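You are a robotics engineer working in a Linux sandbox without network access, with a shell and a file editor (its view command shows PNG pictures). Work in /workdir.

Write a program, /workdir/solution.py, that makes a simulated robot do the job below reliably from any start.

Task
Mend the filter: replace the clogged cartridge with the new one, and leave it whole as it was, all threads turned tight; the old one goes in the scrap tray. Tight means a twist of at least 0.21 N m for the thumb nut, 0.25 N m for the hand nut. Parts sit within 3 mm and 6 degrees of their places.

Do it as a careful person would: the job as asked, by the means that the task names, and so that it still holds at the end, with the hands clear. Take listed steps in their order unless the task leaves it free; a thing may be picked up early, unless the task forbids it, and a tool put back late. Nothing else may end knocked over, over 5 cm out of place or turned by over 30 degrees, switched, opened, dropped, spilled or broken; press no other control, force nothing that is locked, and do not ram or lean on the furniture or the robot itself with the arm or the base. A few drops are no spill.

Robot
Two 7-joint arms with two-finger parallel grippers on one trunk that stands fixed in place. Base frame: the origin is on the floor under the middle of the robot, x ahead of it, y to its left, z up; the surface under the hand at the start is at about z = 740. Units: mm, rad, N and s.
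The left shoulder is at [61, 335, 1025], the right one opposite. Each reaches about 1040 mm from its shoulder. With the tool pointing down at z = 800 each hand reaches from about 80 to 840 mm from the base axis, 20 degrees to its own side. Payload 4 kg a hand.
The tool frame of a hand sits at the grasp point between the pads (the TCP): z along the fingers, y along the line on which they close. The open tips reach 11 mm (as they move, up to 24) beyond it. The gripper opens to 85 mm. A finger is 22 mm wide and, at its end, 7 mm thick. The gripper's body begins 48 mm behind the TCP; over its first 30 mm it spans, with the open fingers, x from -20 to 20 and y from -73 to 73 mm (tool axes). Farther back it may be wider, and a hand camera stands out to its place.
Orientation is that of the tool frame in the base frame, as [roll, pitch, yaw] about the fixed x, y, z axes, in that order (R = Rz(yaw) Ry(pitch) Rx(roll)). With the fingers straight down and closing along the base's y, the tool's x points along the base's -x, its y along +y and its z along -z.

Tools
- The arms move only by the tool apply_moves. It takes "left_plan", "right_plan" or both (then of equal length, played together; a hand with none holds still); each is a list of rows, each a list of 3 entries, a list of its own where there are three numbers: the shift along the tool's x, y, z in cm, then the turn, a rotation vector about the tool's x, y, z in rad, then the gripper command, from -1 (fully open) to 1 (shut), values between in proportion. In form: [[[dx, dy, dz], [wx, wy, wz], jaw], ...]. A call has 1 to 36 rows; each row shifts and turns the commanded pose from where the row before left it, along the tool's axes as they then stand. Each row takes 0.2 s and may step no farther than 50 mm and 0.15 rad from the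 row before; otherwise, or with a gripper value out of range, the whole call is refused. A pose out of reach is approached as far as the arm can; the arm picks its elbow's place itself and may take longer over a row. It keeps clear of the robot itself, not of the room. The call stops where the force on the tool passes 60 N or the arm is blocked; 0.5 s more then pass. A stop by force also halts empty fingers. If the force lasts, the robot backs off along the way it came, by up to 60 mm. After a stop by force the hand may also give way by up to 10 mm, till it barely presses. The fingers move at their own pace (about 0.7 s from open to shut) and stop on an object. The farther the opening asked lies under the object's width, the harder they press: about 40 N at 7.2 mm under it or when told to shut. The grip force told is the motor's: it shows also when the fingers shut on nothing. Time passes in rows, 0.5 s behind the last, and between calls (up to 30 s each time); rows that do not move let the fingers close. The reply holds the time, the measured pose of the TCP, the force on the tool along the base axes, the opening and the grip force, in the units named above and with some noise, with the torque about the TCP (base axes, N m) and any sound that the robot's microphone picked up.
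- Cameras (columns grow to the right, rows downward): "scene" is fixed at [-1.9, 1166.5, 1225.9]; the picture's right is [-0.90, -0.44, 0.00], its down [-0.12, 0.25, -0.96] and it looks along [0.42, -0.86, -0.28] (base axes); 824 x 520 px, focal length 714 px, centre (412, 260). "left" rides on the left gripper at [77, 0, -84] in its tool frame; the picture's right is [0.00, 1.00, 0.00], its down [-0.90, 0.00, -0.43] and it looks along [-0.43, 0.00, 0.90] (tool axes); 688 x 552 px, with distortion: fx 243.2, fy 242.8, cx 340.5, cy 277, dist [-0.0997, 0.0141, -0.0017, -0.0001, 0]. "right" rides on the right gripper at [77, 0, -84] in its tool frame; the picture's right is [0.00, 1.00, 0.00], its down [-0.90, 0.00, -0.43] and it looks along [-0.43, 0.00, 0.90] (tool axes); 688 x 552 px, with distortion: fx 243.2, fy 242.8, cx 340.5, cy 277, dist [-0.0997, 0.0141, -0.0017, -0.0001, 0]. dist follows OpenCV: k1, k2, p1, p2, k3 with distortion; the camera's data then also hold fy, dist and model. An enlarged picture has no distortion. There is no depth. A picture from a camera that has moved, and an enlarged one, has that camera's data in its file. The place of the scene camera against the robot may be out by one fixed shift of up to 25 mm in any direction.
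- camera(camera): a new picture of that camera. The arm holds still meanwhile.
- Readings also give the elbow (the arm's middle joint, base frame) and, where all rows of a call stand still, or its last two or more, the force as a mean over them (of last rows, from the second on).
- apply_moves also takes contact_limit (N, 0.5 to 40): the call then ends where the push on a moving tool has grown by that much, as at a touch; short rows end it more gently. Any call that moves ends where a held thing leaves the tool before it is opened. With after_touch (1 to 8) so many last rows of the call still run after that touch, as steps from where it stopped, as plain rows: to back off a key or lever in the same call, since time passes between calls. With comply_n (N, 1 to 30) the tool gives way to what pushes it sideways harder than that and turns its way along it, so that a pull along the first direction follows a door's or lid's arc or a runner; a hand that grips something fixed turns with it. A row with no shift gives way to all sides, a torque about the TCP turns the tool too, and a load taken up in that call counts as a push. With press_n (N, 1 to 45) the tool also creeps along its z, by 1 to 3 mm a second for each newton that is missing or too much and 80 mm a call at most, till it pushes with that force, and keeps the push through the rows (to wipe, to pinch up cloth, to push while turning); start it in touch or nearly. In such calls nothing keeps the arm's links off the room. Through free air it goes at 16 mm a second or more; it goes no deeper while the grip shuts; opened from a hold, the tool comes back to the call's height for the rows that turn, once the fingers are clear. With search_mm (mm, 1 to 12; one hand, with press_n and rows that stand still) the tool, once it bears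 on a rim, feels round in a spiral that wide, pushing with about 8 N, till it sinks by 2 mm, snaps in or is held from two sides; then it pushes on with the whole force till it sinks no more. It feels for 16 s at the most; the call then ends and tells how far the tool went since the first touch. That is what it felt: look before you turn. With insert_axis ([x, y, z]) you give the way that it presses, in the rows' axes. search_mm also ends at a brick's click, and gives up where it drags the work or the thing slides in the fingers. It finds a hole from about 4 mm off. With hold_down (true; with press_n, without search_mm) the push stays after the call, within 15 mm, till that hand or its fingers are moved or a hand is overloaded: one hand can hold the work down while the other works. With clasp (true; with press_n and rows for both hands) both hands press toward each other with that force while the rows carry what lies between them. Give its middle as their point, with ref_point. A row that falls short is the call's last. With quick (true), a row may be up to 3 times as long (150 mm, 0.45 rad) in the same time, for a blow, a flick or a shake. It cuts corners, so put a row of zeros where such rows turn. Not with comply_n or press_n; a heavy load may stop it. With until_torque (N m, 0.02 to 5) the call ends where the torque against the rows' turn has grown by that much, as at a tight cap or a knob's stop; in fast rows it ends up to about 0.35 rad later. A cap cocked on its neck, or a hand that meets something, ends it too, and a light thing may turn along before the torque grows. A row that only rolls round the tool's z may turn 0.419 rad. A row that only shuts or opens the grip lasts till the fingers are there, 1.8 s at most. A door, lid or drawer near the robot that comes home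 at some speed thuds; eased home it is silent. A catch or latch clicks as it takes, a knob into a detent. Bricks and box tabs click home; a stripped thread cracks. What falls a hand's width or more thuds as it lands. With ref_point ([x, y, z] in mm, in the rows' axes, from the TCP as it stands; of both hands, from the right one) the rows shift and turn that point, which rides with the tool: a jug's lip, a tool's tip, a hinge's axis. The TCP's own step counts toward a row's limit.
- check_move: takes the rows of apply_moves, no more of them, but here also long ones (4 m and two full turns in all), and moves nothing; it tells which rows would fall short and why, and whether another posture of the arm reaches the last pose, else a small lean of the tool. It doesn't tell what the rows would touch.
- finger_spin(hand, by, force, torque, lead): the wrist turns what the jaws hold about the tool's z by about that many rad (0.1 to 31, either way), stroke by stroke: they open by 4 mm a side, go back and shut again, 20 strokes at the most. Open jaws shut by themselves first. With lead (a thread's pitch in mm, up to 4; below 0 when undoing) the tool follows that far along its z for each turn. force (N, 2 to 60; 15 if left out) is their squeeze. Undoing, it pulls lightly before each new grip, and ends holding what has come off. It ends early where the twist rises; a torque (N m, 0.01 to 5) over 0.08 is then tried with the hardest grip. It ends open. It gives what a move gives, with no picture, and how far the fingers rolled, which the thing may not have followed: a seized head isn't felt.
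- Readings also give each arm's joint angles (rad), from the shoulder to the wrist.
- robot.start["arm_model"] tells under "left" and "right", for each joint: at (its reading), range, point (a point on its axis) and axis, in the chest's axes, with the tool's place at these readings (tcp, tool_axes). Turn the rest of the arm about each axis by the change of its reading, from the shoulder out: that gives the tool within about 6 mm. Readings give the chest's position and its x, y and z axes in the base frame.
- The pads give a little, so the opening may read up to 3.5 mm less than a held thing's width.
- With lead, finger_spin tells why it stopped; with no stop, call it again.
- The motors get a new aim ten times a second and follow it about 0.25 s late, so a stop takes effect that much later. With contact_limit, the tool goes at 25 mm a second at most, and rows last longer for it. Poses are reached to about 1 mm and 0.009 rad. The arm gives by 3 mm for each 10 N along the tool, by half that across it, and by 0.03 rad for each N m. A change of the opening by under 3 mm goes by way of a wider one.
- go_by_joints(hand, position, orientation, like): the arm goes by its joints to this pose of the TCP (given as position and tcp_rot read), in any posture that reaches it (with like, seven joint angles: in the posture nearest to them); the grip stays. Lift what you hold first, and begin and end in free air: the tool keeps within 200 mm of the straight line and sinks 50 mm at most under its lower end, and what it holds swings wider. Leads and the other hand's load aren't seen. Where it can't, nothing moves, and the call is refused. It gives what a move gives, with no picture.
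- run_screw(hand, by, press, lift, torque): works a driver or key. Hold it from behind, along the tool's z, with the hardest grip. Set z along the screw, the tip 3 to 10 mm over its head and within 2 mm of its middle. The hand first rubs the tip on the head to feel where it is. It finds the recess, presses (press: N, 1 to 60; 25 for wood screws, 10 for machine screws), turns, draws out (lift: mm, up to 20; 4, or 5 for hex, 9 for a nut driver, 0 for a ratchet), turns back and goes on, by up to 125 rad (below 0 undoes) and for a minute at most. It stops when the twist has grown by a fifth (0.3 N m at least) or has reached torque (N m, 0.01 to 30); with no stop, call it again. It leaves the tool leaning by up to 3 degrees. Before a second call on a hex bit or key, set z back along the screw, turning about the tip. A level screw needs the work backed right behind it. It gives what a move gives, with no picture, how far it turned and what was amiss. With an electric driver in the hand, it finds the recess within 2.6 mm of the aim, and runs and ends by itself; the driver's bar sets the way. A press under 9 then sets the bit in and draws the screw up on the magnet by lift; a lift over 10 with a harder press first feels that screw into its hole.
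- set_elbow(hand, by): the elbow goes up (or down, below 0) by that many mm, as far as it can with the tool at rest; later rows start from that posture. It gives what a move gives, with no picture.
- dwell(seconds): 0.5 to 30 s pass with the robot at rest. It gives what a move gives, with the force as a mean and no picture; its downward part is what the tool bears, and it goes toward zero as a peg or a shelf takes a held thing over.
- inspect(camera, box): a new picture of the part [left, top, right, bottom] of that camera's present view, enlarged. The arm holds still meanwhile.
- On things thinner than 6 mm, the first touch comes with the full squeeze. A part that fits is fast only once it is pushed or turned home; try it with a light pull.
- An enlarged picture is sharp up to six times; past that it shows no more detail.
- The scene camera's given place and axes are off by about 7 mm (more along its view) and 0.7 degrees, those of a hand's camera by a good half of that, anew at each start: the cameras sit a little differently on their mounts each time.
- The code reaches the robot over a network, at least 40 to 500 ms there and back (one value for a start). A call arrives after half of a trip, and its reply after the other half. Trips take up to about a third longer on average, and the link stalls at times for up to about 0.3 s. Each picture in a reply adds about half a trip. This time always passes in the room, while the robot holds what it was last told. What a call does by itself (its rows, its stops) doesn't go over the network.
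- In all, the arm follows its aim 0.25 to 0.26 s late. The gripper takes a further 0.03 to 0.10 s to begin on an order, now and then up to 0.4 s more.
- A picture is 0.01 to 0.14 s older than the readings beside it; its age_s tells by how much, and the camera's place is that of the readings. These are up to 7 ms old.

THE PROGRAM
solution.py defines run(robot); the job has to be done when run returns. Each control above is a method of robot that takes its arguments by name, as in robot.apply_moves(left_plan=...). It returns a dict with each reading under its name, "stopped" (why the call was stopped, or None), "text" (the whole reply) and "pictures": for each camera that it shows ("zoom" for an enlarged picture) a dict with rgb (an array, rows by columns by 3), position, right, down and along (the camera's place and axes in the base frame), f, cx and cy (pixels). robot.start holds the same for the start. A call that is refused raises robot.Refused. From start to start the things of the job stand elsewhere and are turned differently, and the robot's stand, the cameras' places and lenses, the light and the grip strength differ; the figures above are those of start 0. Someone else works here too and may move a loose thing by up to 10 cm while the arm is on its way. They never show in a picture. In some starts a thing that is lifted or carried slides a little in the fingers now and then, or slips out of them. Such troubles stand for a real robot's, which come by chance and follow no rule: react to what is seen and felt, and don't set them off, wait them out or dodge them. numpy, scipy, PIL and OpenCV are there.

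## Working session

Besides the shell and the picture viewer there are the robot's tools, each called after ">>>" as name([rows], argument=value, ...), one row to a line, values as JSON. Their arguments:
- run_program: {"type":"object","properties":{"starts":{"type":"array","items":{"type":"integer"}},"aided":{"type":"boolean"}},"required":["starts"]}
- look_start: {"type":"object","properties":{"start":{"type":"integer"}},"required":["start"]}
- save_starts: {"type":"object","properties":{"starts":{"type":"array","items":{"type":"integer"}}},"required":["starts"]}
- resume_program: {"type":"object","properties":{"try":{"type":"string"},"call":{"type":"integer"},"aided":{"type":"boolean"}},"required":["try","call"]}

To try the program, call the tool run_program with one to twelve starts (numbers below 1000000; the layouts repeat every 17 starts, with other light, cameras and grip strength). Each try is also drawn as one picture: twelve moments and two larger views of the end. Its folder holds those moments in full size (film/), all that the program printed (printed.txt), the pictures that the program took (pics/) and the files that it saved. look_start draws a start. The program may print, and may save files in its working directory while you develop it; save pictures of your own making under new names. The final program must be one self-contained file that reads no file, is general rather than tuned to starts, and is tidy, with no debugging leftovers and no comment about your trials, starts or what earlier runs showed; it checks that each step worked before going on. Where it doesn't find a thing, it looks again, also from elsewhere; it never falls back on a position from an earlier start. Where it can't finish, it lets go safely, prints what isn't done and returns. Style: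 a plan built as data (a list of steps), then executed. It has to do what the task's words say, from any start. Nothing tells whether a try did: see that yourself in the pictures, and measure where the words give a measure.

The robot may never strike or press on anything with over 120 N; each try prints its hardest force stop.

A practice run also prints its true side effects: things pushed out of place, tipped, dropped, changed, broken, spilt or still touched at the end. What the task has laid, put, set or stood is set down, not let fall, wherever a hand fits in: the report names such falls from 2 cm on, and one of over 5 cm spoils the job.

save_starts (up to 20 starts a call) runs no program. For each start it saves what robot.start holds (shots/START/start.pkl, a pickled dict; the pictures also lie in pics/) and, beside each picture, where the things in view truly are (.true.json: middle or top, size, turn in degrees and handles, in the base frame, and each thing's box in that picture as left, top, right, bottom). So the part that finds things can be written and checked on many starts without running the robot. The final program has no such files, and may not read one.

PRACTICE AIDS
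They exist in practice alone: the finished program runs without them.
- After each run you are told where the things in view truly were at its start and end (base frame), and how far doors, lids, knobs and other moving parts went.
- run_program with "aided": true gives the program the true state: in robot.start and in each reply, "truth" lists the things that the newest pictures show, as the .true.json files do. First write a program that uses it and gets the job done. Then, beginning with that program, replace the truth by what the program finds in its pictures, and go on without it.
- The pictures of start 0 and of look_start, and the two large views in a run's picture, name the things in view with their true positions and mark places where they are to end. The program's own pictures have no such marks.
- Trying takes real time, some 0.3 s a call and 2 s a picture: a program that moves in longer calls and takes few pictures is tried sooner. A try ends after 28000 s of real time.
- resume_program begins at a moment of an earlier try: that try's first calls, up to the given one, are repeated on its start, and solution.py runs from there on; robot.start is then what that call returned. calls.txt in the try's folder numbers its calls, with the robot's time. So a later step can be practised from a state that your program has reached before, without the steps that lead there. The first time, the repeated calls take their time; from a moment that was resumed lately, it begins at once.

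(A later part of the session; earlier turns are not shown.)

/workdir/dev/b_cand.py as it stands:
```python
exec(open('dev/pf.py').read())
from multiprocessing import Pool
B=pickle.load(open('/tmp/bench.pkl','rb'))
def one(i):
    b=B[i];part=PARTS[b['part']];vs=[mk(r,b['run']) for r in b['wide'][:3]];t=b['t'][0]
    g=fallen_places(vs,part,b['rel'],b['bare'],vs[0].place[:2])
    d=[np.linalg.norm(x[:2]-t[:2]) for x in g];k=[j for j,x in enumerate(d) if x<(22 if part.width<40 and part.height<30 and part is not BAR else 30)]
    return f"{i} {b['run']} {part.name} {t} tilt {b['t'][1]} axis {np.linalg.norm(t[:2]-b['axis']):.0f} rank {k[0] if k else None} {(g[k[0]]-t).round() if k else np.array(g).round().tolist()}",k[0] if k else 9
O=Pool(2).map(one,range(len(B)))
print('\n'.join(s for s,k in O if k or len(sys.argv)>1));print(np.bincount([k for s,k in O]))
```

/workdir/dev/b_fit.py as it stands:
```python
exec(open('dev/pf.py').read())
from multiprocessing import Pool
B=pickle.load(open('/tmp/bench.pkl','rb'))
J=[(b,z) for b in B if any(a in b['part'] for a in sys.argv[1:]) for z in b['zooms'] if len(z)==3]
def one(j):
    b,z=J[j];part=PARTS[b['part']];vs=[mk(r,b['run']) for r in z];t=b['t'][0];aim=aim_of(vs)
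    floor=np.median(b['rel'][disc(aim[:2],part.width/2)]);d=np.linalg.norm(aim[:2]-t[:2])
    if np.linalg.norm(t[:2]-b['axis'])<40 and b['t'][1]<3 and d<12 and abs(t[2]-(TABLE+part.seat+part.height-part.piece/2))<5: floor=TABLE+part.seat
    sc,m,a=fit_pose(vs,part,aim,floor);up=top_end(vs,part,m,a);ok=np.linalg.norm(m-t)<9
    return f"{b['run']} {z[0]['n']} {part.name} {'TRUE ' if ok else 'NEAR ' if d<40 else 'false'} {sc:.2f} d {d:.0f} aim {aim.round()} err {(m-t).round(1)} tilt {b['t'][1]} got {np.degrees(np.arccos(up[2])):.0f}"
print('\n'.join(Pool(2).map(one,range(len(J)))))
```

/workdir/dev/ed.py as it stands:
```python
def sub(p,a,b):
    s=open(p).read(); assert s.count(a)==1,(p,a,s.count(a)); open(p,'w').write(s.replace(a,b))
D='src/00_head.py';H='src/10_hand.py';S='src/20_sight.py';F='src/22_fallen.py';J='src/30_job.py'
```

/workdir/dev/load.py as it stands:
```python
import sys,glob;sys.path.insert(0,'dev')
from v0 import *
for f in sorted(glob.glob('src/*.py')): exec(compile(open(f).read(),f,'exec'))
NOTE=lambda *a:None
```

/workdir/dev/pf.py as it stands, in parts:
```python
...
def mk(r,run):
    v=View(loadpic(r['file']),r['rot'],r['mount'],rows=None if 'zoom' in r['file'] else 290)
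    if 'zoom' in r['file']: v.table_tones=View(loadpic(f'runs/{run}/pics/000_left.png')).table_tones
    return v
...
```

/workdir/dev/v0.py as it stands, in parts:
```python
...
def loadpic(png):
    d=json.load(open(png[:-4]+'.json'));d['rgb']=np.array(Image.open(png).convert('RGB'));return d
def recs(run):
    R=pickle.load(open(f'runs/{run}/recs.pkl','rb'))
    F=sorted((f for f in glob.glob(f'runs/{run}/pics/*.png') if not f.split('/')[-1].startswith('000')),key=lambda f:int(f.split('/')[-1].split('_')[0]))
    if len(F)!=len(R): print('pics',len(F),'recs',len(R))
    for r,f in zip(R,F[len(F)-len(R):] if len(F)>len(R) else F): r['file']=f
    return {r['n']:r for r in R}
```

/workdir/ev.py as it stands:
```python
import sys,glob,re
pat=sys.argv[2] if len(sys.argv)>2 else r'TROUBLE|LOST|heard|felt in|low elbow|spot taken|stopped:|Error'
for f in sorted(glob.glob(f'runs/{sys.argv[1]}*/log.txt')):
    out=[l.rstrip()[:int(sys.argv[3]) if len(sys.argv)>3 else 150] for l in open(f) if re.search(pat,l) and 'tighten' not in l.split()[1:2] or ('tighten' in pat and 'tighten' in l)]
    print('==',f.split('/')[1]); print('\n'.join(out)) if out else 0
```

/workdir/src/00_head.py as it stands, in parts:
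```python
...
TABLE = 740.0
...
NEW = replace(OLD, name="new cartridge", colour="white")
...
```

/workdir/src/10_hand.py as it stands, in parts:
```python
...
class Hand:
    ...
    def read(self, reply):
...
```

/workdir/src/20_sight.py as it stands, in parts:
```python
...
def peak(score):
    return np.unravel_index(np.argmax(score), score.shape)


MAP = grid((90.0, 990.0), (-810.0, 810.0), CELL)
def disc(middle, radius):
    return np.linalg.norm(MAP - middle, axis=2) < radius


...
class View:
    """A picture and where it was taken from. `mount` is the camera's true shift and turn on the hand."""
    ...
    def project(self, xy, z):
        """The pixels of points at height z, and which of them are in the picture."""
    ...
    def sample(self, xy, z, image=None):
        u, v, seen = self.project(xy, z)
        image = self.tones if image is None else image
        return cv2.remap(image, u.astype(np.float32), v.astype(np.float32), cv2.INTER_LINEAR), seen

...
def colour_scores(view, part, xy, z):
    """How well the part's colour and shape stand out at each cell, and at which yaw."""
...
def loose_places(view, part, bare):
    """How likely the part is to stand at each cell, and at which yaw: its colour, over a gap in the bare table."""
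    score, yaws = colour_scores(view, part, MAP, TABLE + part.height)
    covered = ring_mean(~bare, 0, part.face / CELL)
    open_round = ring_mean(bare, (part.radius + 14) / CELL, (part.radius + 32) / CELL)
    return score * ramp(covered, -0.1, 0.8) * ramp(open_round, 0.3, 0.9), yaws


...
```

>>> run_program(starts=[55,56,57,58,59,60,61,62,63,64,65,66], aided=true)

```text
start 55: the program ran to its end; ended at 1371 s after 690 calls; force stops 0; side effects: none; picture: runs/021_start55/film.png
truly, at the start (base frame, mm): filter head middle [355.0, 171.0, 827.0], turned -55.0 degrees; new cartridge middle [232.0, 365.0, 778.0], turned 11.0 degrees; carbon cartridge middle [375.0, 142.0, 804.0], turned -55.0 degrees; clamp bar middle [355.0, 171.0, 841.0], turned -55.0 degrees; filter cover middle [355.0, 171.0, 829.0], turned -55.0 degrees; sealing washer middle [355.0, 171.0, 898.0], turned -55.0 degrees; thumb nut middle [355.0, 171.0, 854.0], turned -55.0 degrees; hand nut middle [355.0, 171.0, 913.0], turned -55.0 degrees; clogged cartridge middle [334.0, 201.0, 804.0], turned -55.0 degrees; scrap top [395.0, -134.0, 744.0], turned -100.0 degrees; filter leaflet middle [683.0, 290.0, 873.0], turned -78.0 degrees; scrap tray middle [395.0, -134.0, 757.0], turned -100.0 degrees
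truly, at the end (base frame, mm): filter head middle [355.0, 171.0, 827.0], turned -55.0 degrees; new cartridge middle [334.0, 201.0, 804.0], turned -12.0 degrees; carbon cartridge middle [375.0, 142.0, 804.0], turned -55.0 degrees; clamp bar middle [354.0, 171.0, 841.0], turned -55.0 degrees; filter cover middle [356.0, 171.0, 829.0], turned -56.0 degrees; sealing washer middle [355.0, 171.0, 898.0], turned -56.0 degrees; thumb nut middle [355.0, 171.0, 854.0], turned 91.0 degrees; hand nut middle [355.0, 171.0, 913.0], turned 30.0 degrees; clogged cartridge middle [397.0, -132.0, 782.0], turned -55.0 degrees; scrap top [395.0, -134.0, 744.0], turned -100.0 degrees; filter leaflet middle [683.0, 290.0, 873.0], turned -78.0 degrees; scrap tray middle [395.0, -134.0, 757.0], turned -100.0 degrees

start 56: the program ran to its end; ended at 1458 s after 707 calls; force stops 0; side effects: none; picture: runs/021_start56/film.png
truly, at the start (base frame, mm): filter head middle [587.0, 100.0, 827.0], turned -113.0 degrees; new cartridge middle [538.0, 294.0, 778.0], turned 116.0 degrees; carbon cartridge middle [572.0, 67.0, 804.0], turned -113.0 degrees; clamp bar middle [587.0, 100.0, 841.0], turned -113.0 degrees; filter cover middle [587.0, 100.0, 829.0], turned -113.0 degrees; sealing washer middle [587.0, 100.0, 898.0], turned -113.0 degrees; thumb nut middle [587.0, 100.0, 854.0], turned -113.0 degrees; hand nut middle [587.0, 100.0, 913.0], turned -113.0 degrees; clogged cartridge middle [601.0, 133.0, 804.0], turned -113.0 degrees; scrap top [538.0, -248.0, 744.0], turned -55.0 degrees; scrap tray middle [538.0, -248.0, 757.0], turned -55.0 degrees
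truly, at the end (base frame, mm): filter head middle [587.0, 100.0, 827.0], turned -113.0 degrees; new cartridge middle [601.0, 134.0, 804.0], turned 122.0 degrees; carbon cartridge middle [573.0, 67.0, 804.0], turned -113.0 degrees; clamp bar middle [587.0, 100.0, 841.0], turned -114.0 degrees; filter cover middle [586.0, 100.0, 829.0], turned -114.0 degrees; sealing washer middle [587.0, 100.0, 898.0], turned -112.0 degrees; thumb nut middle [587.0, 100.0, 854.0], turned -16.0 degrees; hand nut middle [587.0, 100.0, 913.0], turned -114.0 degrees; clogged cartridge middle [519.0, -224.0, 782.0], turned -50.0 degrees; scrap top [538.0, -248.0, 744.0], turned -55.0 degrees
unscrew: the thumb nut slipped out of the fingers
put_on: the fingers did not close on the clamp bar

start 57: the program ran to its end; ended at 1477 s after 774 calls; force stops 0; side effects: none; picture: runs/021_start57/film.png
truly, at the start (base frame, mm): filter head middle [406.0, 129.0, 827.0], turned -52.0 degrees; new cartridge middle [298.0, 338.0, 778.0], turned -105.0 degrees; carbon cartridge middle [428.0, 101.0, 804.0], turned -52.0 degrees; clamp bar middle [406.0, 129.0, 841.0], turned -52.0 degrees; filter cover middle [406.0, 129.0, 829.0], turned -52.0 degrees; sealing washer middle [406.0, 129.0, 898.0], turned -52.0 degrees; thumb nut middle [406.0, 129.0, 854.0], turned -52.0 degrees; hand nut middle [406.0, 129.0, 913.0], turned -52.0 degrees; clogged cartridge middle [383.0, 158.0, 804.0], turned -52.0 degrees; scrap top [374.0, -139.0, 744.0], turned -75.0 degrees; scrap tray middle [374.0, -139.0, 757.0], turned -75.0 degrees; filter leaflet middle [728.0, 446.0, 873.0], turned -92.0 degrees
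truly, at the end (base frame, mm): filter head middle [406.0, 129.0, 827.0], turned -52.0 degrees; new cartridge middle [383.0, 158.0, 804.0], turned -41.0 degrees; carbon cartridge middle [428.0, 101.0, 804.0], turned -52.0 degrees; clamp bar middle [405.0, 130.0, 841.0], turned -52.0 degrees; filter cover middle [405.0, 130.0, 829.0], turned -48.0 degrees; sealing washer middle [405.0, 130.0, 898.0], turned -47.0 degrees; thumb nut middle [406.0, 129.0, 854.0], turned 57.0 degrees; hand nut middle [406.0, 129.0, 913.0], turned 62.0 degrees; clogged cartridge middle [376.0, -141.0, 782.0], turned -52.0 degrees; scrap top [374.0, -139.0, 744.0], turned -75.0 degrees; scrap tray middle [374.0, -139.0, 757.0], turned -75.0 degrees
screw_on: the thumb nut slipped out of the fingers
put_on: the fingers did not close on the sealing washer

start 58: the program ran to its end; ended at 2420 s after 1085 calls; force stops 0; side effects: none; picture: runs/021_start58/film.png
truly, at the start (base frame, mm): filter head middle [489.0, 239.0, 827.0], turned -87.0 degrees; new cartridge middle [275.0, 337.0, 778.0], turned -170.0 degrees; carbon cartridge middle [490.0, 203.0, 804.0], turned -87.0 degrees; clamp bar middle [489.0, 239.0, 841.0], turned -87.0 degrees; filter cover middle [489.0, 239.0, 829.0], turned -87.0 degrees; sealing washer middle [489.0, 239.0, 898.0], turned -87.0 degrees; thumb nut middle [489.0, 239.0, 854.0], turned -87.0 degrees; hand nut middle [489.0, 239.0, 913.0], turned -87.0 degrees; clogged cartridge middle [487.0, 275.0, 804.0], turned -87.0 degrees; scrap top [385.0, -52.0, 744.0], turned -100.0 degrees; filter leaflet middle [628.0, 614.0, 873.0], turned -77.0 degrees; scrap tray middle [385.0, -52.0, 757.0], turned -100.0 degrees
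truly, at the end (base frame, mm): filter head middle [489.0, 239.0, 827.0], turned -87.0 degrees; new cartridge middle [487.0, 274.0, 804.0], turned 146.0 degrees; carbon cartridge middle [490.0, 203.0, 804.0], turned -87.0 degrees; clamp bar middle [489.0, 238.0, 841.0], turned -87.0 degrees; filter cover middle [489.0, 238.0, 829.0], turned -88.0 degrees; sealing washer middle [489.0, 238.0, 898.0], turned -89.0 degrees; thumb nut middle [489.0, 239.0, 854.0], turned -31.0 degrees; hand nut middle [489.0, 239.0, 913.0], turned -48.0 degrees; clogged cartridge middle [388.0, -53.0, 782.0], turned -87.0 degrees; scrap top [385.0, -52.0, 744.0], turned -100.0 degrees; scrap tray middle [385.0, -52.0, 757.0], turned -100.0 degrees
lay_out: the new cartridge does not stand on the table
lay_out: the new cartridge is not to be seen

start 59: the program ran to its end; ended at 1550 s after 740 calls; force stops 0; side effects: none; picture: runs/021_start59/film.png
truly, at the start (base frame, mm): filter head middle [522.0, 125.0, 827.0], turned -131.0 degrees; new cartridge middle [476.0, 337.0, 778.0], turned 99.0 degrees; carbon cartridge middle [498.0, 98.0, 804.0], turned -131.0 degrees; clamp bar middle [522.0, 125.0, 841.0], turned -131.0 degrees; filter cover middle [522.0, 125.0, 829.0], turned -131.0 degrees; sealing washer middle [522.0, 125.0, 898.0], turned -131.0 degrees; thumb nut middle [522.0, 125.0, 854.0], turned -131.0 degrees; hand nut middle [522.0, 125.0, 913.0], turned -131.0 degrees; clogged cartridge middle [546.0, 152.0, 804.0], turned -131.0 degrees; scrap top [578.0, -160.0, 744.0], turned -117.0 degrees; filter leaflet middle [783.0, 247.0, 873.0], turned -85.0 degrees; scrap tray middle [578.0, -160.0, 757.0], turned -117.0 degrees
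truly, at the end (base frame, mm): filter head middle [522.0, 125.0, 827.0], turned -131.0 degrees; new cartridge middle [546.0, 151.0, 804.0], turned 126.0 degrees; carbon cartridge middle [498.0, 98.0, 804.0], turned -131.0 degrees; clamp bar middle [522.0, 125.0, 841.0], turned -131.0 degrees; filter cover middle [523.0, 125.0, 829.0], turned -132.0 degrees; sealing washer middle [523.0, 125.0, 898.0], turned -117.0 degrees; thumb nut middle [522.0, 125.0, 854.0], turned -39.0 degrees; hand nut middle [522.0, 125.0, 913.0], turned -33.0 degrees; clogged cartridge middle [571.0, -143.0, 782.0], turned -131.0 degrees; scrap top [578.0, -160.0, 744.0], turned -117.0 degrees; filter leaflet middle [783.0, 247.0, 873.0], turned -85.0 degrees; scrap tray middle [578.0, -160.0, 757.0], turned -117.0 degrees
unscrew: the thumb nut slipped out of the fingers
scrap: the scrap tray is not to be seen

start 60: the program ran to its end; ended at 1285 s after 639 calls; force stops 0; side effects: none; picture: runs/021_start60/film.png
truly, at the start (base frame, mm): filter head middle [424.0, 110.0, 827.0], turned -41.0 degrees; new cartridge middle [390.0, 361.0, 778.0], turned -46.0 degrees; carbon cartridge middle [451.0, 86.0, 804.0], turned -41.0 degrees; clamp bar middle [424.0, 110.0, 841.0], turned -41.0 degrees; filter cover middle [424.0, 110.0, 829.0], turned -41.0 degrees; sealing washer middle [424.0, 110.0, 898.0], turned -41.0 degrees; thumb nut middle [424.0, 110.0, 854.0], turned -41.0 degrees; hand nut middle [424.0, 110.0, 913.0], turned -41.0 degrees; clogged cartridge middle [397.0, 134.0, 804.0], turned -41.0 degrees; scrap top [438.0, -191.0, 744.0], turned -87.0 degrees; scrap tray middle [438.0, -191.0, 757.0], turned -87.0 degrees; filter leaflet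 middle [711.0, 373.0, 873.0], turned -91.0 degrees
truly, at the end (base frame, mm): filter head middle [424.0, 110.0, 827.0], turned -41.0 degrees; new cartridge middle [397.0, 134.0, 804.0], turned -36.0 degrees; carbon cartridge middle [452.0, 87.0, 804.0], turned -41.0 degrees; clamp bar middle [424.0, 110.0, 841.0], turned -41.0 degrees; filter cover middle [425.0, 111.0, 829.0], turned -41.0 degrees; thumb nut middle [424.0, 110.0, 854.0], turned -58.0 degrees; hand nut middle [424.0, 110.0, 913.0], turned 60.0 degrees; clogged cartridge middle [442.0, -193.0, 782.0], turned -41.0 degrees; scrap top [438.0, -191.0, 744.0], turned -87.0 degrees; scrap tray middle [438.0, -191.0, 757.0], turned -87.0 degrees; filter leaflet middle [711.0, 373.0, 873.0], turned -91.0 degrees
screw_on: the fingers did not close on the thumb nut

start 61: the program ran to its end; ended at 1269 s after 644 calls; force stops 0; side effects: none; picture: runs/021_start61/film.png
truly, at the start (base frame, mm): filter head middle [440.0, 91.0, 827.0], turned -115.0 degrees; new cartridge middle [366.0, 283.0, 778.0], turned -59.0 degrees; carbon cartridge middle [425.0, 58.0, 804.0], turned -115.0 degrees; clamp bar middle [440.0, 91.0, 841.0], turned -115.0 degrees; filter cover middle [440.0, 91.0, 829.0], turned -115.0 degrees; sealing washer middle [440.0, 91.0, 898.0], turned -115.0 degrees; thumb nut middle [440.0, 91.0, 854.0], turned -115.0 degrees; hand nut middle [440.0, 91.0, 913.0], turned -115.0 degrees; clogged cartridge middle [455.0, 124.0, 804.0], turned -115.0 degrees; scrap top [517.0, -169.0, 744.0], turned -81.0 degrees; scrap tray middle [517.0, -169.0, 757.0], turned -81.0 degrees; filter leaflet middle [691.0, 492.0, 873.0], turned -71.0 degrees
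truly, at the end (base frame, mm): filter head middle [439.0, 91.0, 827.0], turned -115.0 degrees; new cartridge middle [454.0, 124.0, 804.0], turned -65.0 degrees; carbon cartridge middle [424.0, 58.0, 804.0], turned -115.0 degrees; clamp bar middle [440.0, 91.0, 841.0], turned -115.0 degrees; filter cover middle [439.0, 90.0, 829.0], turned -115.0 degrees; sealing washer middle [439.0, 90.0, 898.0], turned -117.0 degrees; thumb nut middle [439.0, 91.0, 854.0], turned -50.0 degrees; hand nut middle [439.0, 91.0, 913.0], turned -91.0 degrees; clogged cartridge middle [520.0, -170.0, 782.0], turned -115.0 degrees; scrap top [518.0, -169.0, 744.0], turned -81.0 degrees; scrap tray middle [518.0, -169.0, 757.0], turned -81.0 degrees
put_on: the fingers did not close on the clamp bar

start 62: the program ran to its end; ended at 1425 s after 609 calls; force stops 0; side effects: none; picture: runs/021_start62/film.png
truly, at the start (base frame, mm): filter head middle [396.0, 90.0, 827.0], turned -70.0 degrees; new cartridge middle [438.0, 312.0, 778.0], turned 160.0 degrees; carbon cartridge middle [408.0, 56.0, 804.0], turned -70.0 degrees; clamp bar middle [396.0, 90.0, 841.0], turned -70.0 degrees; filter cover middle [396.0, 90.0, 829.0], turned -70.0 degrees; sealing washer middle [396.0, 90.0, 898.0], turned -70.0 degrees; thumb nut middle [396.0, 90.0, 854.0], turned -70.0 degrees; hand nut middle [396.0, 90.0, 913.0], turned -70.0 degrees; clogged cartridge middle [384.0, 124.0, 804.0], turned -70.0 degrees; scrap top [449.0, -260.0, 744.0], turned -105.0 degrees; scrap tray middle [449.0, -260.0, 757.0], turned -105.0 degrees; filter leaflet middle [747.0, 307.0, 873.0], turned -87.0 degrees
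truly, at the end (base frame, mm): filter head middle [396.0, 90.0, 827.0], turned -70.0 degrees; new cartridge middle [384.0, 123.0, 804.0], turned 150.0 degrees; carbon cartridge middle [408.0, 56.0, 804.0], turned -70.0 degrees; clamp bar middle [396.0, 90.0, 841.0], turned -70.0 degrees; filter cover middle [397.0, 91.0, 829.0], turned -70.0 degrees; sealing washer middle [397.0, 90.0, 898.0], turned -70.0 degrees; thumb nut middle [396.0, 90.0, 854.0], turned -35.0 degrees; hand nut middle [396.0, 90.0, 913.0], turned 30.0 degrees; clogged cartridge middle [439.0, -245.0, 782.0], turned -70.0 degrees; scrap top [449.0, -260.0, 744.0], turned -105.0 degrees

start 63: the program ran to its end; ended at 1263 s after 617 calls; force stops 0; side effects: none; picture: runs/021_start63/film.png
truly, at the start (base frame, mm): filter head middle [382.0, 59.0, 827.0], turned -57.0 degrees; new cartridge middle [377.0, 304.0, 778.0], turned -35.0 degrees; carbon cartridge middle [402.0, 29.0, 804.0], turned -57.0 degrees; clamp bar middle [382.0, 59.0, 841.0], turned -57.0 degrees; filter cover middle [382.0, 59.0, 829.0], turned -57.0 degrees; sealing washer middle [382.0, 59.0, 898.0], turned -57.0 degrees; thumb nut middle [382.0, 59.0, 854.0], turned -57.0 degrees; hand nut middle [382.0, 59.0, 913.0], turned -57.0 degrees; clogged cartridge middle [363.0, 90.0, 804.0], turned -57.0 degrees; scrap top [353.0, -244.0, 744.0], turned -108.0 degrees; scrap tray middle [353.0, -244.0, 757.0], turned -108.0 degrees; filter leaflet middle [706.0, 376.0, 873.0], turned -88.0 degrees
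truly, at the end (base frame, mm): filter head middle [383.0, 59.0, 827.0], turned -57.0 degrees; carbon cartridge middle [402.0, 29.0, 804.0], turned -57.0 degrees; clamp bar middle [383.0, 59.0, 841.0], turned -57.0 degrees; filter cover middle [383.0, 59.0, 829.0], turned -58.0 degrees; thumb nut middle [383.0, 59.0, 854.0], turned 62.0 degrees; hand nut middle [383.0, 59.0, 913.0], turned 52.0 degrees; clogged cartridge middle [358.0, -242.0, 782.0], turned -57.0 degrees; scrap top [353.0, -244.0, 744.0], turned -108.0 degrees; scrap tray middle [353.0, -244.0, 757.0], turned -108.0 degrees

start 64: the program ran to its end; ended at 1623 s after 714 calls; force stops 0; side effects: none; picture: runs/021_start64/film.png
truly, at the start (base frame, mm): filter head middle [498.0, 30.0, 827.0], turned -64.0 degrees; new cartridge middle [464.0, 272.0, 778.0], turned 20.0 degrees; carbon cartridge middle [514.0, -2.0, 804.0], turned -64.0 degrees; clamp bar middle [498.0, 30.0, 841.0], turned -64.0 degrees; filter cover middle [498.0, 30.0, 829.0], turned -64.0 degrees; sealing washer middle [498.0, 30.0, 898.0], turned -64.0 degrees; thumb nut middle [498.0, 30.0, 854.0], turned -64.0 degrees; hand nut middle [498.0, 30.0, 913.0], turned -64.0 degrees; clogged cartridge middle [482.0, 62.0, 804.0], turned -64.0 degrees; scrap top [510.0, -230.0, 744.0], turned -108.0 degrees; scrap tray middle [510.0, -230.0, 757.0], turned -108.0 degrees; filter leaflet middle [820.0, 294.0, 873.0], turned -97.0 degrees
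truly, at the end (base frame, mm): filter head middle [498.0, 30.0, 827.0], turned -64.0 degrees; new cartridge middle [483.0, 62.0, 804.0], turned 23.0 degrees; carbon cartridge middle [514.0, -3.0, 804.0], turned -64.0 degrees; clamp bar middle [498.0, 30.0, 841.0], turned -64.0 degrees; filter cover middle [499.0, 29.0, 829.0], turned -63.0 degrees; sealing washer middle [498.0, 29.0, 898.0], turned -64.0 degrees; thumb nut middle [498.0, 30.0, 854.0], turned 37.0 degrees; hand nut middle [498.0, 30.0, 913.0], turned 46.0 degrees; clogged cartridge middle [497.0, -209.0, 782.0], turned -64.0 degrees; scrap top [510.0, -230.0, 744.0], turned -108.0 degrees; scrap tray middle [510.0, -230.0, 757.0], turned -108.0 degrees
take_off: the clamp bar slipped out of the fingers
put_on: the filter cover is not where it was

start 65: the program ran to its end; ended at 1424 s after 628 calls; force stops 0; side effects: none; picture: runs/021_start65/film.png
truly, at the start (base frame, mm): filter head middle [327.0, 65.0, 827.0], turned -72.0 degrees; new cartridge middle [479.0, 147.0, 778.0], turned 117.0 degrees; carbon cartridge middle [338.0, 30.0, 804.0], turned -72.0 degrees; clamp bar middle [327.0, 65.0, 841.0], turned -72.0 degrees; filter cover middle [327.0, 65.0, 829.0], turned -72.0 degrees; sealing washer middle [327.0, 65.0, 898.0], turned -72.0 degrees; thumb nut middle [327.0, 65.0, 854.0], turned -72.0 degrees; hand nut middle [327.0, 65.0, 913.0], turned -72.0 degrees; clogged cartridge middle [315.0, 99.0, 804.0], turned -72.0 degrees; scrap top [378.0, -186.0, 744.0], turned -83.0 degrees; scrap tray middle [378.0, -186.0, 757.0], turned -83.0 degrees; filter leaflet middle [638.0, 269.0, 873.0], turned -90.0 degrees
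truly, at the end (base frame, mm): filter head middle [326.0, 65.0, 827.0], turned -72.0 degrees; new cartridge middle [315.0, 99.0, 804.0], turned 97.0 degrees; carbon cartridge middle [337.0, 31.0, 804.0], turned -72.0 degrees; clamp bar middle [327.0, 65.0, 841.0], turned -72.0 degrees; filter cover middle [327.0, 65.0, 829.0], turned -72.0 degrees; thumb nut middle [326.0, 65.0, 854.0], turned 26.0 degrees; hand nut middle [326.0, 65.0, 913.0], turned 52.0 degrees; clogged cartridge middle [382.0, -187.0, 782.0], turned -72.0 degrees; scrap top [378.0, -186.0, 744.0], turned -83.0 degrees; scrap tray middle [378.0, -186.0, 757.0], turned -83.0 degrees; filter leaflet middle [638.0, 269.0, 873.0], turned -90.0 degrees

start 66: the program ran to its end; ended at 1359 s after 722 calls; force stops 0; side effects: none; picture: runs/021_start66/film.png
truly, at the start (base frame, mm): filter head middle [411.0, 28.0, 827.0], turned -62.0 degrees; new cartridge middle [469.0, 201.0, 778.0], turned -81.0 degrees; carbon cartridge middle [428.0, -3.0, 804.0], turned -62.0 degrees; clamp bar middle [411.0, 28.0, 841.0], turned -62.0 degrees; filter cover middle [411.0, 28.0, 829.0], turned -62.0 degrees; sealing washer middle [411.0, 28.0, 898.0], turned -62.0 degrees; thumb nut middle [411.0, 28.0, 854.0], turned -62.0 degrees; hand nut middle [411.0, 28.0, 913.0], turned -62.0 degrees; clogged cartridge middle [394.0, 60.0, 804.0], turned -62.0 degrees; scrap top [606.0, -224.0, 744.0], turned -88.0 degrees; filter leaflet middle [695.0, 293.0, 873.0], turned -94.0 degrees; scrap tray middle [606.0, -224.0, 757.0], turned -88.0 degrees
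truly, at the end (base frame, mm): filter head middle [411.0, 28.0, 827.0], turned -62.0 degrees; new cartridge middle [394.0, 61.0, 804.0], turned -81.0 degrees; carbon cartridge middle [428.0, -3.0, 804.0], turned -62.0 degrees; clamp bar middle [411.0, 29.0, 841.0], turned -62.0 degrees; filter cover middle [411.0, 28.0, 829.0], turned -60.0 degrees; sealing washer middle [411.0, 28.0, 898.0], turned -61.0 degrees; thumb nut middle [411.0, 28.0, 854.0], turned 91.0 degrees; hand nut middle [411.0, 28.0, 913.0], turned 59.0 degrees; clogged cartridge middle [593.0, -195.0, 782.0], turned -46.0 degrees; scrap tray middle [606.0, -224.0, 757.0], turned -88.0 degrees; filter leaflet middle [695.0, 293.0, 873.0], turned -94.0 degrees
unscrew: the thumb nut slipped out of the fingers
```

```bash
cd /workdir && wc -l solution.py src/*.py && python3 ev.py 021 'TROUBLE|heard|low elbow|spot taken|Error|MISSED|TRACKED|felt in' 150
```

```text
  1666 solution.py
    83 src/00_head.py
   212 src/10_hand.py
   314 src/20_sight.py
   114 src/22_fallen.py
   871 src/30_job.py
  3260 total
== 021_start55
[724/367]    low elbow [411.7, 436.6, 1232.4]
[727/369]    low elbow [415.2, 437.5, 1221.1]
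[1144/597] felt in -0.10000000000002274 [-0.1  -0.11] [-1.54 -0.35  4.06] stopped in row 1 (left hand): it sank and bears again, or is held from two
== 021_start56
[564/246]    heard: thud | stopped in row 3 (left hand): the h
[564/246] TROUBLE the thumb nut slipped out of the fingers
[605/272] TRACKED thumb nut [394.27 115.57 749.  ] up [0. 0. 1.] err [1.27 0.57 1.  ] tilt 0 from axis 194
[726/343]    low elbow [312.9, 51.6, 1212.4]
[731/345]    low elbow [318.4, 46.3, 1198.7]
[832/413] TROUBLE the fingers did not close on the clamp bar
== 021_start57
[800/436] TROUBLE the thumb nut slipped out of the fingers
[840/462] TRACKED thumb nut [426.06 534.98 749.  ] up [0. 0. 1.] err [0.06 0.98 1.  ] tilt 0 from axis 405
[911/509] TRACKED thumb nut [356.96 429.39 749.  ] up [0. 0. 1.] err [-0.04  1.39  1.  ] tilt 0 from axis 302
[977/548]    low elbow [409.9, 439.5, 1227.9]
[1095/578]    low elbow [416.4, 439.4, 1217.2]
[1200/640] TROUBLE the fingers did not close on the sealing washer
== 021_start58
[118/73] TROUBLE the new cartridge does not stand on the table
[615/301] MISSED new cartridge (array([275., 337., 778.]), 0)
[634/310] TROUBLE the new cartridge is not to be seen
[979/473] TRACKED new cartridge [275.22 337.05 775.  ] up [-0. -0. -1.] err [ 0.22  0.05 -3.  ] tilt 0 from axis 235
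[1060/516] TRACKED new cartridge [429.82 432.44 775.  ] up [0. 0. 1.] err [-0.18  0.44 -3.  ] tilt 0 from axis 202
[2190/1008] felt in -1.0 [0.18 0.31] [-0.6   0.5   3.63] stopped in row 1 (left hand): it sank and bears again, or is held from two
== 021_start59
[548/227] TROUBLE the thumb nut slipped out of the fingers
[656/287] TRACKED thumb nut [522.37 125.48 865.  ] up [0. 0. 1.] err [0.37 0.48 2.  ] tilt 0 from axis 0
[842/392] TROUBLE the scrap tray is not to be seen
[894/433]    low elbow [344.5, 72.1, 1195.4]
== 021_start60
[628/303]    low elbow [323.1, 78.8, 1231.0]
[761/403] TROUBLE the fingers did not close on the thumb nut
== 021_start61
[621/317]    low elbow [371.8, 106.9, 1201.5]
[625/319]    low elbow [380.6, 105.3, 1181.1]
[718/387] TROUBLE the fingers did not close on the clamp bar
[1065/562] felt in -0.7999999999999545 [0.61 0.48] [-1.02  1.49  5.09] stopped in row 1 (left hand): it sank and bears again, or is held from two
== 021_start62
[718/301]    low elbow [281.9, 21.3, 1208.8]
[1190/523] felt in -0.7000000000000455 [-0.48  0.37] [-1.57 -0.63  5.22] stopped in row 1 (left hand): it sank and bears again, or is held from two
== 021_start63
[641/310]    low elbow [288.1, 47.1, 1234.4]
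[1048/531] felt in -0.2999999999999545 [-0.44  1.31] [-1.64  0.32  5.23] stopped in row 1 (left hand): it sank and bears again, or is held from two
== 021_start64
[675/278]    heard: thud
[675/278] TROUBLE the clamp bar slipped out of the fingers
[720/305] TRACKED clamp bar [519.62  81.28 779.41] up [ 0.01 -0.15  0.99] err [ 0.62 -0.72  0.41] tilt 10 from axis 56
[813/351] TRACKED clamp bar [458.79 537.09 745.  ] up [0. 0. 1.] err [0.79 0.09 0.  ] tilt 0 from axis 509
[875/387]    low elbow [310.5, 43.3, 1204.1]
[880/389]    low elbow [315.8, 39.8, 1189.5]
[1251/550] TROUBLE the filter cover is not where it was
== 021_start65
[1181/537] felt in -0.7000000000000455 [-0.53 -0.22] [-3.27 -0.47  6.18] stopped in row 1 (left hand): it sank and bears again, or is held from two
== 021_start66
[496/228] TROUBLE the thumb nut slipped out of the fingers
[589/288] TRACKED thumb nut [411.19  28.78 865.  ] up [0. 0. 1.] err [0.19 0.78 2.  ] tilt 0 from axis 1
[748/399]    low elbow [346.6, 87.3, 1218.4]
[752/401]    low elbow [349.2, 88.2, 1203.4]
[1152/634] felt in 0.0 [-1.99  0.51] [-0.95  1.32  6.65] stopped in row 1 (left hand): it sank and bears again, or is held from two
```

```bash
cd /workdir; grep -v "poses\|tell " runs/021_start58/log.txt | sed -n 12,110p | cut -c1-170
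```

```text
[0/0] STEP survey None
[36/18]    see hand nut [489.5 240.3] moved [-2.5  3.3] err [0.5 1.3] swell 0.39 share 0.99
[39/20]    see hand nut [489.9 240.1] moved [ 0.4 -0.2] err [0.9 1.1] swell 0.37 share 0.96
[42/22]    see hand nut [487.7 240.1] moved [-1.8 -0.1] err [-1.3  1.1] swell 0.46 share 1.00
[47/24]    see hand nut [490.  239.5] moved [ 0.5 -0.8] err [1.  0.5] swell 0.44 share 0.99
[50/26]    see hand nut [489.3 237.6] moved [-0.2 -2.7] err [ 0.3 -1.4] swell 0.54 share 1.00
[57/28]    see hand nut [487.6 238.4] moved [-1.9 -1.9] err [-1.4 -0.6] swell 0.21 share 0.96
[60/30]    see hand nut [487.6 237.8] moved [-1.9 -2.4] err [-1.4 -1.2] swell 0.34 share 0.98
[60/30] calibrated [-0.97  1.63  4.27  0.   -0.    0.01] [488.51 239.05] 0.19 6
[68/34] STEP lay_out None
[76/40]    see new cartridge NONE
[76/41]    see new cartridge NONE
[76/42]    see new cartridge NONE
[83/47]    see new cartridge NONE
[83/48]    see new cartridge NONE
[83/49]    see new cartridge NONE
[92/53]    see new cartridge NONE
[92/54]    see new cartridge NONE
[98/58]    see new cartridge NONE
[98/59]    see new cartridge NONE
[98/60]    see new cartridge NONE
[105/64]    see new cartridge NONE
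[105/65]    see new cartridge NONE
[118/72]    see new cartridge NONE
[118/73]    see new cartridge NONE
[118/73] TROUBLE the new cartridge does not stand on the table
[118/73] STEP lay_out None
[129/80]    see hand nut [488.4 239.1] moved [-0.1  0.1] err [-0.6  0.1] swell 0.03 share 1.00
[160/99]    fitted new cartridge [531. 324. 750.] 740.0 0.41 [526.01 310.36 744.5 ] [-0.99 -0.07 -0.11]
[182/108]    fitted new cartridge [444. 315. 750.] 746.0 0.41 [444.6  306.64 744.89] [ 1.    0.07 -0.01]
[201/117]    fitted new cartridge [537. 177. 765.] 746.0 0.4 [532.97 171.46 743.59] [-0.99 -0.04 -0.14]
[222/126]    fitted new cartridge [567. 306. 750.] 740.0 0.42 [544.37 294.16 758.  ] [ 0.06 -1.   -0.  ]
[242/135]    fitted new cartridge [771. 552. 750.] 740.0 0.2 [722.4  553.49 743.46] [ 0.21 -0.91  0.35]
[284/154]    fitted new cartridge [570. 414. 765.] 740.0 0.25 [594.33 410.83 775.  ] [-0. -0. -1.]
[304/164]    fitted new cartridge [456. 189. 860.] 875.0 0.26 [447.38 198.62 893.  ] [-0.05  1.   -0.  ]
[324/173]    fitted new cartridge [408. 300. 750.] 740.0 0.4 [444.69 306.97 744.29] [1.   0.07 0.04]
[344/182]    fitted new cartridge [222. -84. 750.] 740.0 0.44 [203.66 -94.03 758.  ] [-0.02 -1.    0.  ]
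[362/191]    fitted new cartridge [ 219. -126.  750.] 740.0 0.29 [ 203.64 -130.34  758.  ] [-0.02 -1.    0.  ]
[406/210]    fitted new cartridge [ 219. -420.  750.] 740.0 0.43 [ 198.94 -423.62  730.3 ] [ 0.03 -0.95  0.31]
[430/219]    fitted new cartridge [780. 600. 750.] 740.0 0.23 [749.99 615.75 758.  ] [-0.24  0.97 -0.  ]
[448/228]    fitted new cartridge [717. 402. 845.] 740.0 0.21 [714.18 433.8  758.  ] [-0.98 -0.22 -0.  ]
[469/237]    fitted new cartridge [ 219. -297.  750.] 740.0 0.42 [ 203.62 -284.35  758.  ] [0.01 1.   0.  ]
[490/246]    fitted new cartridge [489. -75. 750.] 740.0 0.32 [473.04 -72.56 758.  ] [0.2  0.98 0.  ]
[540/265]    fitted new cartridge [804. 516. 800.] 740.0 0.23 [785.31 525.58 758.  ] [-0.97 -0.26 -0.  ]
[558/274]    fitted new cartridge [822. 588. 765.] 740.0 0.26 [832.36 592.67 758.  ] [0.99 0.15 0.  ]
[575/283]    fitted new cartridge [735. 384. 845.] 740.0 0.15 [729.87 368.67 758.  ] [-0.23  0.97 -0.  ]
[593/292]    fitted new cartridge [756. 528. 750.] 740.0 0.25 [732.53 510.2  758.  ] [ 0.23 -0.97  0.  ]
[615/301]    fitted new cartridge [219. 414. 750.] 740.0 0.36 [201.87 404.17 758.  ] [-0. -1.  0.]
[615/301] MISSED new cartridge (array([275., 337., 778.]), 0)
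[634/310] TROUBLE the new cartridge is not to be seen
[634/310] STEP lay_out None
[643/317]    see hand nut [488.5 239. ] moved [ 0.1 -0.2] err [-0.5 -0. ] swell 0.03 share 1.00
[673/336]    fitted new cartridge [213. 249. 750.] 740.0 0.4 [204.1  255.68 758.  ] [-0. -1. -0.]
[692/345]    fitted new cartridge [225. 294. 800.] 740.0 0.39 [204.38 293.07 758.  ] [ 0.01 -1.    0.  ]
[712/354]    fitted new cartridge [216. 207. 765.] 740.0 0.41 [204.2  200.52 758.  ] [-0.01 -1.   -0.  ]
[731/363]    fitted new cartridge [213. 333. 750.] 740.0 0.38 [200.86 348.93 758.  ] [-0. -1.  0.]
[750/372]    fitted new cartridge [213. 165. 750.] 740.0 0.26 [204.37 149.74 758.  ] [-0.02 -1.   -0.  ]
[795/391]    fitted new cartridge [213. 375. 750.] 740.0 0.37 [200.6  383.89 758.  ] [ 0.02 -1.    0.  ]
[814/400]    fitted new cartridge [216. 120. 750.] 740.0 0.26 [204.   116.44 758.  ] [-0.01 -1.   -0.  ]
[835/409]    fitted new cartridge [213. 417. 750.] 740.0 0.36 [201.48 411.67 758.  ] [ 0. -1.  0.]
[854/418]    fitted new cartridge [216.  78. 750.] 740.0 0.26 [203.89  71.85 758.  ] [ 0.01  1.   -0.  ]
[875/427]    fitted new cartridge [441. 321. 750.] 740.0 0.41 [444.61 307.24 744.94] [ 1.    0.09 -0.03]
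[917/446]    fitted new cartridge [750. 576. 750.] 740.0 0.25 [718.88 565.51 758.  ] [ 0.24 -0.97 -0.  ]
[938/455]    fitted new cartridge [ 219. -420.  750.] 740.0 0.44 [ 196.82 -426.69  721.25] [ 0.02 -0.97  0.23]
[958/464]    fitted new cartridge [216.   9. 750.] 740.0 0.27 [203.95   7.31 758.  ] [-0.02 -1.   -0.  ]
[979/473]    fitted new cartridge [258. 351. 780.] 740.0 0.79 [275.22 337.05 775.  ] [-0. -0. -1.]
[979/473] TRACKED new cartridge [275.22 337.05 775.  ] up [-0. -0. -1.] err [ 0.22  0.05 -3.  ] tilt 0 from axis 235
[979/473]    found new cartridge [275.22 337.05 775.  ] [0. 0. 1.]
[990/476]    regrip 36.0 [269.37 337.   802.12] [180.52  10.  ] [423.34 430.51 802.12] [194.77  10.  ] [-0. -0.  1.]
[1013/485]    at part [-0.47 -0.8   0.08] None
[1014/486]    shut 34.7
[1016/487] carry new cartridge [(73.0, 26), (20.0, 24)]
[1026/493] lower new cartridge 726.6 [ 0.9 -0.5  1.5] stopped in row 6 (left hand): the force on the tool changed by as much as w
[1026/493]    set down [-0.04 -0.41  0.48]
[1037/501]    T new cartridge [430.0, 432.0, 778.0] yaw -156.0 tilt 0
[1060/516]    fitted new cartridge [414. 435. 800.] 740.0 0.91 [429.82 432.44 775.  ] [0. 0. 1.]
[1060/516] TRACKED new cartridge [429.82 432.44 775.  ] up [0. 0. 1.] err [-0.18  0.44 -3.  ] tilt 0 from axis 202
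[1060/516]    found new cartridge [429.82 432.44 775.  ] [0. 0. 1.]
[1071/520]    see hand nut [488.2 239.1] moved [-0.3  0.1] err [-0.8  0.1] swell 0.03 share 1.00
[1076/524]    see new cartridge [429.8 431.8] moved [-2.2 -0.2] err [-0.2 -0.2] swell 0.02 share 1.00
[1076/524] survey [488.2  239.07] 90.0 (array([389.04, -54.45]), 1.3961241182704525) dict_values([array([429.81, 431.8 ])]) [('filter cover', array([411., 612.])), ('clam
[1076/524] STEP unscrew hand nut
[1089/533]    see hand nut [488.4 239.1] moved [0.2 0.1] err [-0.6  0.1] swell 0.02 share 1.00
[1097/536]    see hand nut [488.1 238.8] moved [-0.4 -0.3] err [-0.9 -0.2] swell -0.07 share 0.99
[1119/545] stroke 0.8 [ 0.32  0.62 -0.2 ] [0.8 0.  2.2] -0.06 -2.23 None
[1139/550] stroke 1.6 [ 0.32  0.52 -0.49] [-0.3  2.1  0.1] -0.05 -2.23 None
[1160/556] stroke 2.4 [ 0.02  0.52 -0.59] [1.6 0.6 0.1] 0.04 -2.24 None
[1179/560] stroke 3.2 [ 0.32  0.62 -0.78] [2.2 0.4 1.8] -0.06 -2.24 None
[1198/564] stroke 4.0 [ 0.32  0.32 -1.08] [2.1 0.5 2.5] -0.02 -2.24 None
[1218/569] stroke 4.8 [ 0.62 -0.08 -0.47] [1.4 0.5 1.2] -0.02 -2.25 None
[1238/574] stroke 5.6 [ 0.42  0.32 -0.77] [3.4 2.  2.2] -0.05 -2.25 None
[1258/578] stroke 6.4 [ 0.32  0.12 -0.97] [-0.3  1.4  3.8] -0.01 -2.25 None
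[1260/579] pull 933.4 2.8 [-0.22  2.88 -0.29] 37.7
[1261/580] pull 933.4 5.6 [ 0.05  0.07 -0.61] 37.7
[1266/583] carry hand nut [(193.0, 28), (62.0, 9), (20.0, 13)]
[1278/590] lower hand nut 739.6 [0.2 0.7 0.6] stopped in row 6 (left hand): the force on the tool changed by as much as w
[1281/593]    T hand nut [555.0, 47.0, 750.0] yaw -28.0 tilt 0
[1281/593]    see hand nut [554.7  47.4] moved [-0.3 -0.6] err [-0.3  0.4] swell -0.16 share 0.98
[1281/593] STEP take_off sealing washer
```

```bash
cd /workdir && cat > /tmp/a.py <<'E'
exec(open('dev/pf.py').read())
run=sys.argv[1];R=recs(run);T=np.array(eval(sys.argv[2]))
first=[View(loadpic(f'runs/{run}/pics/000_{s}.png')) for s in('left','right')]
views=first+[mk(R[n],run) for n in [n for n in sorted(R) if 'zoom' not in R[n]['file']][:4]]
bare=functools.reduce(np.logical_or,[v.bare for v in views])
rows=[]
for v in views:
    sc=loose_places(v,NEW,bare)[0]; c=peak(sc)
    print(MAP[c],sc[c],'true',sc[disc(T,12)].max(),colour_scores(v,NEW,MAP,TABLE+70)[0][disc(T,12)].max(), v.place)
    im=v.sample(MAP,TABLE+70,v.picture['rgb'])[0]*v.project(MAP,TABLE+70)[2][...,None]
    rows.append(np.hstack([im,np.dstack([np.clip(sc*255,0,255),v.bare*80,bare*80]).astype(np.uint8)])[:220])
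Image.fromarray(np.vstack(rows)).save('/tmp/m.png')
E
python3 /tmp/a.py 021_start58 "[275,337]"; for s in 56 57 60 61; do grep -B3 -A5 "did not close" runs/021_start$s/log.txt | cut -c1-130; echo; done; grep -B3 -A8 "tray is not" runs/021_start59/log.txt | cut -c1-130
```

```text
[429. 327.] 0.43614408 true 0.0 0.0 [ 439.9  482.9 1136. ]
[273. 333.] 0.8653486 true 0.8653486 0.8984557 [ 298.8   -3.8 1175.4]
[570. 441.] 0.12532978 true -0.0 -0.0 [ 445.4  667.7 1179. ]
[540. 333.] 0.31281453 true -0.0 -0.0 [ 486.6  437.2 1179.8]
[546. 147.] 0.4130477 true 0.0 0.0 [ 484.7   -2.6 1179.9]
[585. 396.] 0.4921191 true -0.0 -0.0 [ 486.1  236.6 1179.3]
[797/393]    see new cartridge [601.6 134. ] moved [-2.4 -2.8] err [0.6 1. ] swell 0.09 share 0.99
[805/397]    see clamp bar [505.2 642.8] moved [-1.8  0.8] err [0.2 0.8] swell -0.04 share 1.00
[813/400]    see clamp bar [504.5 641.5] moved [-0.7 -1.3] err [-0.5 -0.5] swell -0.03 share 0.88
[832/413] TROUBLE the fingers did not close on the clamp bar
[832/413] STEP put_on clamp bar
[847/419]    T clamp bar [536.0, 579.0, 745.0] yaw -106.0 tilt 0
[847/419] caps 255.00000000000003 -0.466409 0.04739734 [1.5 1.5]
[847/420]    see carbon cartridge [572.7  67.8] moved [-6.6  0.2] err [0.7 0.8] swell 0.03 share 0.89
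[847/421]    see new cartridge [601.7 134. ] moved [-3. -3.] err [0.7 1. ] swell 0.08 share 0.99

[1177/625] STEP put_on sealing washer
[1185/631]    see sealing washer [528.5 593.1] moved [ 0.5 -0.9] err [0.5 1.1] swell -0.39 share 0.70
[1192/634]    see sealing washer [527.6 592.3] moved [-0.9 -0.8] err [-0.4  0.3] swell -0.18 share 1.00
[1200/640] TROUBLE the fingers did not close on the sealing washer
[1200/640] STEP put_on sealing washer
[1215/646]    T sealing washer [464.0, 668.0, 745.0] yaw -47.0 tilt 0
[1215/647]    see filter cover [405.3 130.6] moved [0.3 0.3] err [0.3 0.6] swell -0.02 share 0.88
[1220/651]    see sealing washer [463.4 669.3] moved [-1.6  0.3] err [-0.6  1.3] swell -0.02 share 0.94
[1229/657]    see sealing washer [463.1 668.8] moved [-0.3 -0.5] err [-0.9  0.8] swell -0.20 share 1.00

[737/385] STEP screw_on thumb nut
[744/391]    see thumb nut [334.2 -39.6] moved [-7.8  2.4] err [1.2 0.4] swell 0.08 share 1.00
[749/394]    see thumb nut [333.9 -38.7] moved [-0.3  0.9] err [0.9 1.3] swell 0.06 share 1.00
[761/403] TROUBLE the fingers did not close on the thumb nut
[761/403] STEP screw_on thumb nut
[770/409]    T thumb nut [422.0, -67.0, 748.0] yaw -39.0 tilt 0
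[770/410]    see clamp bar [425.  110.5] moved [ 0.  -0.2] err [ 1.  -0.5] swell 0.06 share 1.00
[774/414]    see thumb nut [423.8 -67.2] moved [0.8 1.8] err [ 1.8 -0.2] swell 0.20 share 0.97
[784/420]    see thumb nut [422.9 -66.6] moved [-0.8  0.6] err [0.9 0.4] swell 0.11 share 0.89

[689/368]    see new cartridge [454.1 124.1] moved [-3.   3.3] err [-0.9  0.1] swell 0.17 share 0.98
[696/372]    see clamp bar [357.2 591.4] moved [0.2 0.4] err [-0.8 -0.6] swell 0.00 share 1.00
[703/375]    see clamp bar [357.4 591.2] moved [ 0.2 -0.2] err [-0.6 -0.8] swell -0.04 share 0.89
[718/387] TROUBLE the fingers did not close on the clamp bar
[718/387] STEP put_on clamp bar
[734/393]    T clamp bar [265.0, 597.0, 745.0] yaw -85.0 tilt 0
[734/393] caps 250.00000000000003 -0.52730423 0.034856185 [ 1.5 -1.5]
[734/394]    see carbon cartridge [423.6  58. ] moved [-4.6  2.2] err [-0.4  0. ] swell 0.10 share 0.98
[734/395]    see new cartridge [453.9 123.9] moved [-3.5  2.6] err [-1.1 -0.1] swell 0.16 share 1.00

[803/368]    T clamp bar [532.0, 470.0, 745.0] yaw -135.0 tilt 0
[803/368]    see clamp bar [532.2 471. ] moved [1.2 0. ] err [0.2 1. ] swell -0.08 share 1.00
[803/368] STEP scrap clogged cartridge
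[842/392] TROUBLE the scrap tray is not to be seen
[842/392] STEP scrap clogged cartridge
[850/398] caps 235.0 -0.47439936 0.15519099 [ 1.5 -1.5]
[850/399]    see carbon cartridge [498.7  98.3] moved [-4.   3.7] err [0.7 0.3] swell -0.14 share 0.74
[850/400]    see clogged cartridge [545.9 152.3] moved [-2.1  2.4] err [-0.1  0.3] swell 0.06 share 1.00
[858/406] tray [ 578.4 -149.7] [ 571.07 -142.9 ] 0.0
[861/409] caps 235.0 -0.47675192 0.15560912 [1.5 1.5]
[861/410]    see carbon cartridge [498.6  98.3] moved [-4.5  1. ] err [0.6 0.3] swell -0.08 share 0.73
[861/411]    see clogged cartridge [545.9 152.2] moved [-3.  -3.1] err [-0.1  0.2] swell 0.07 share 1.00
```

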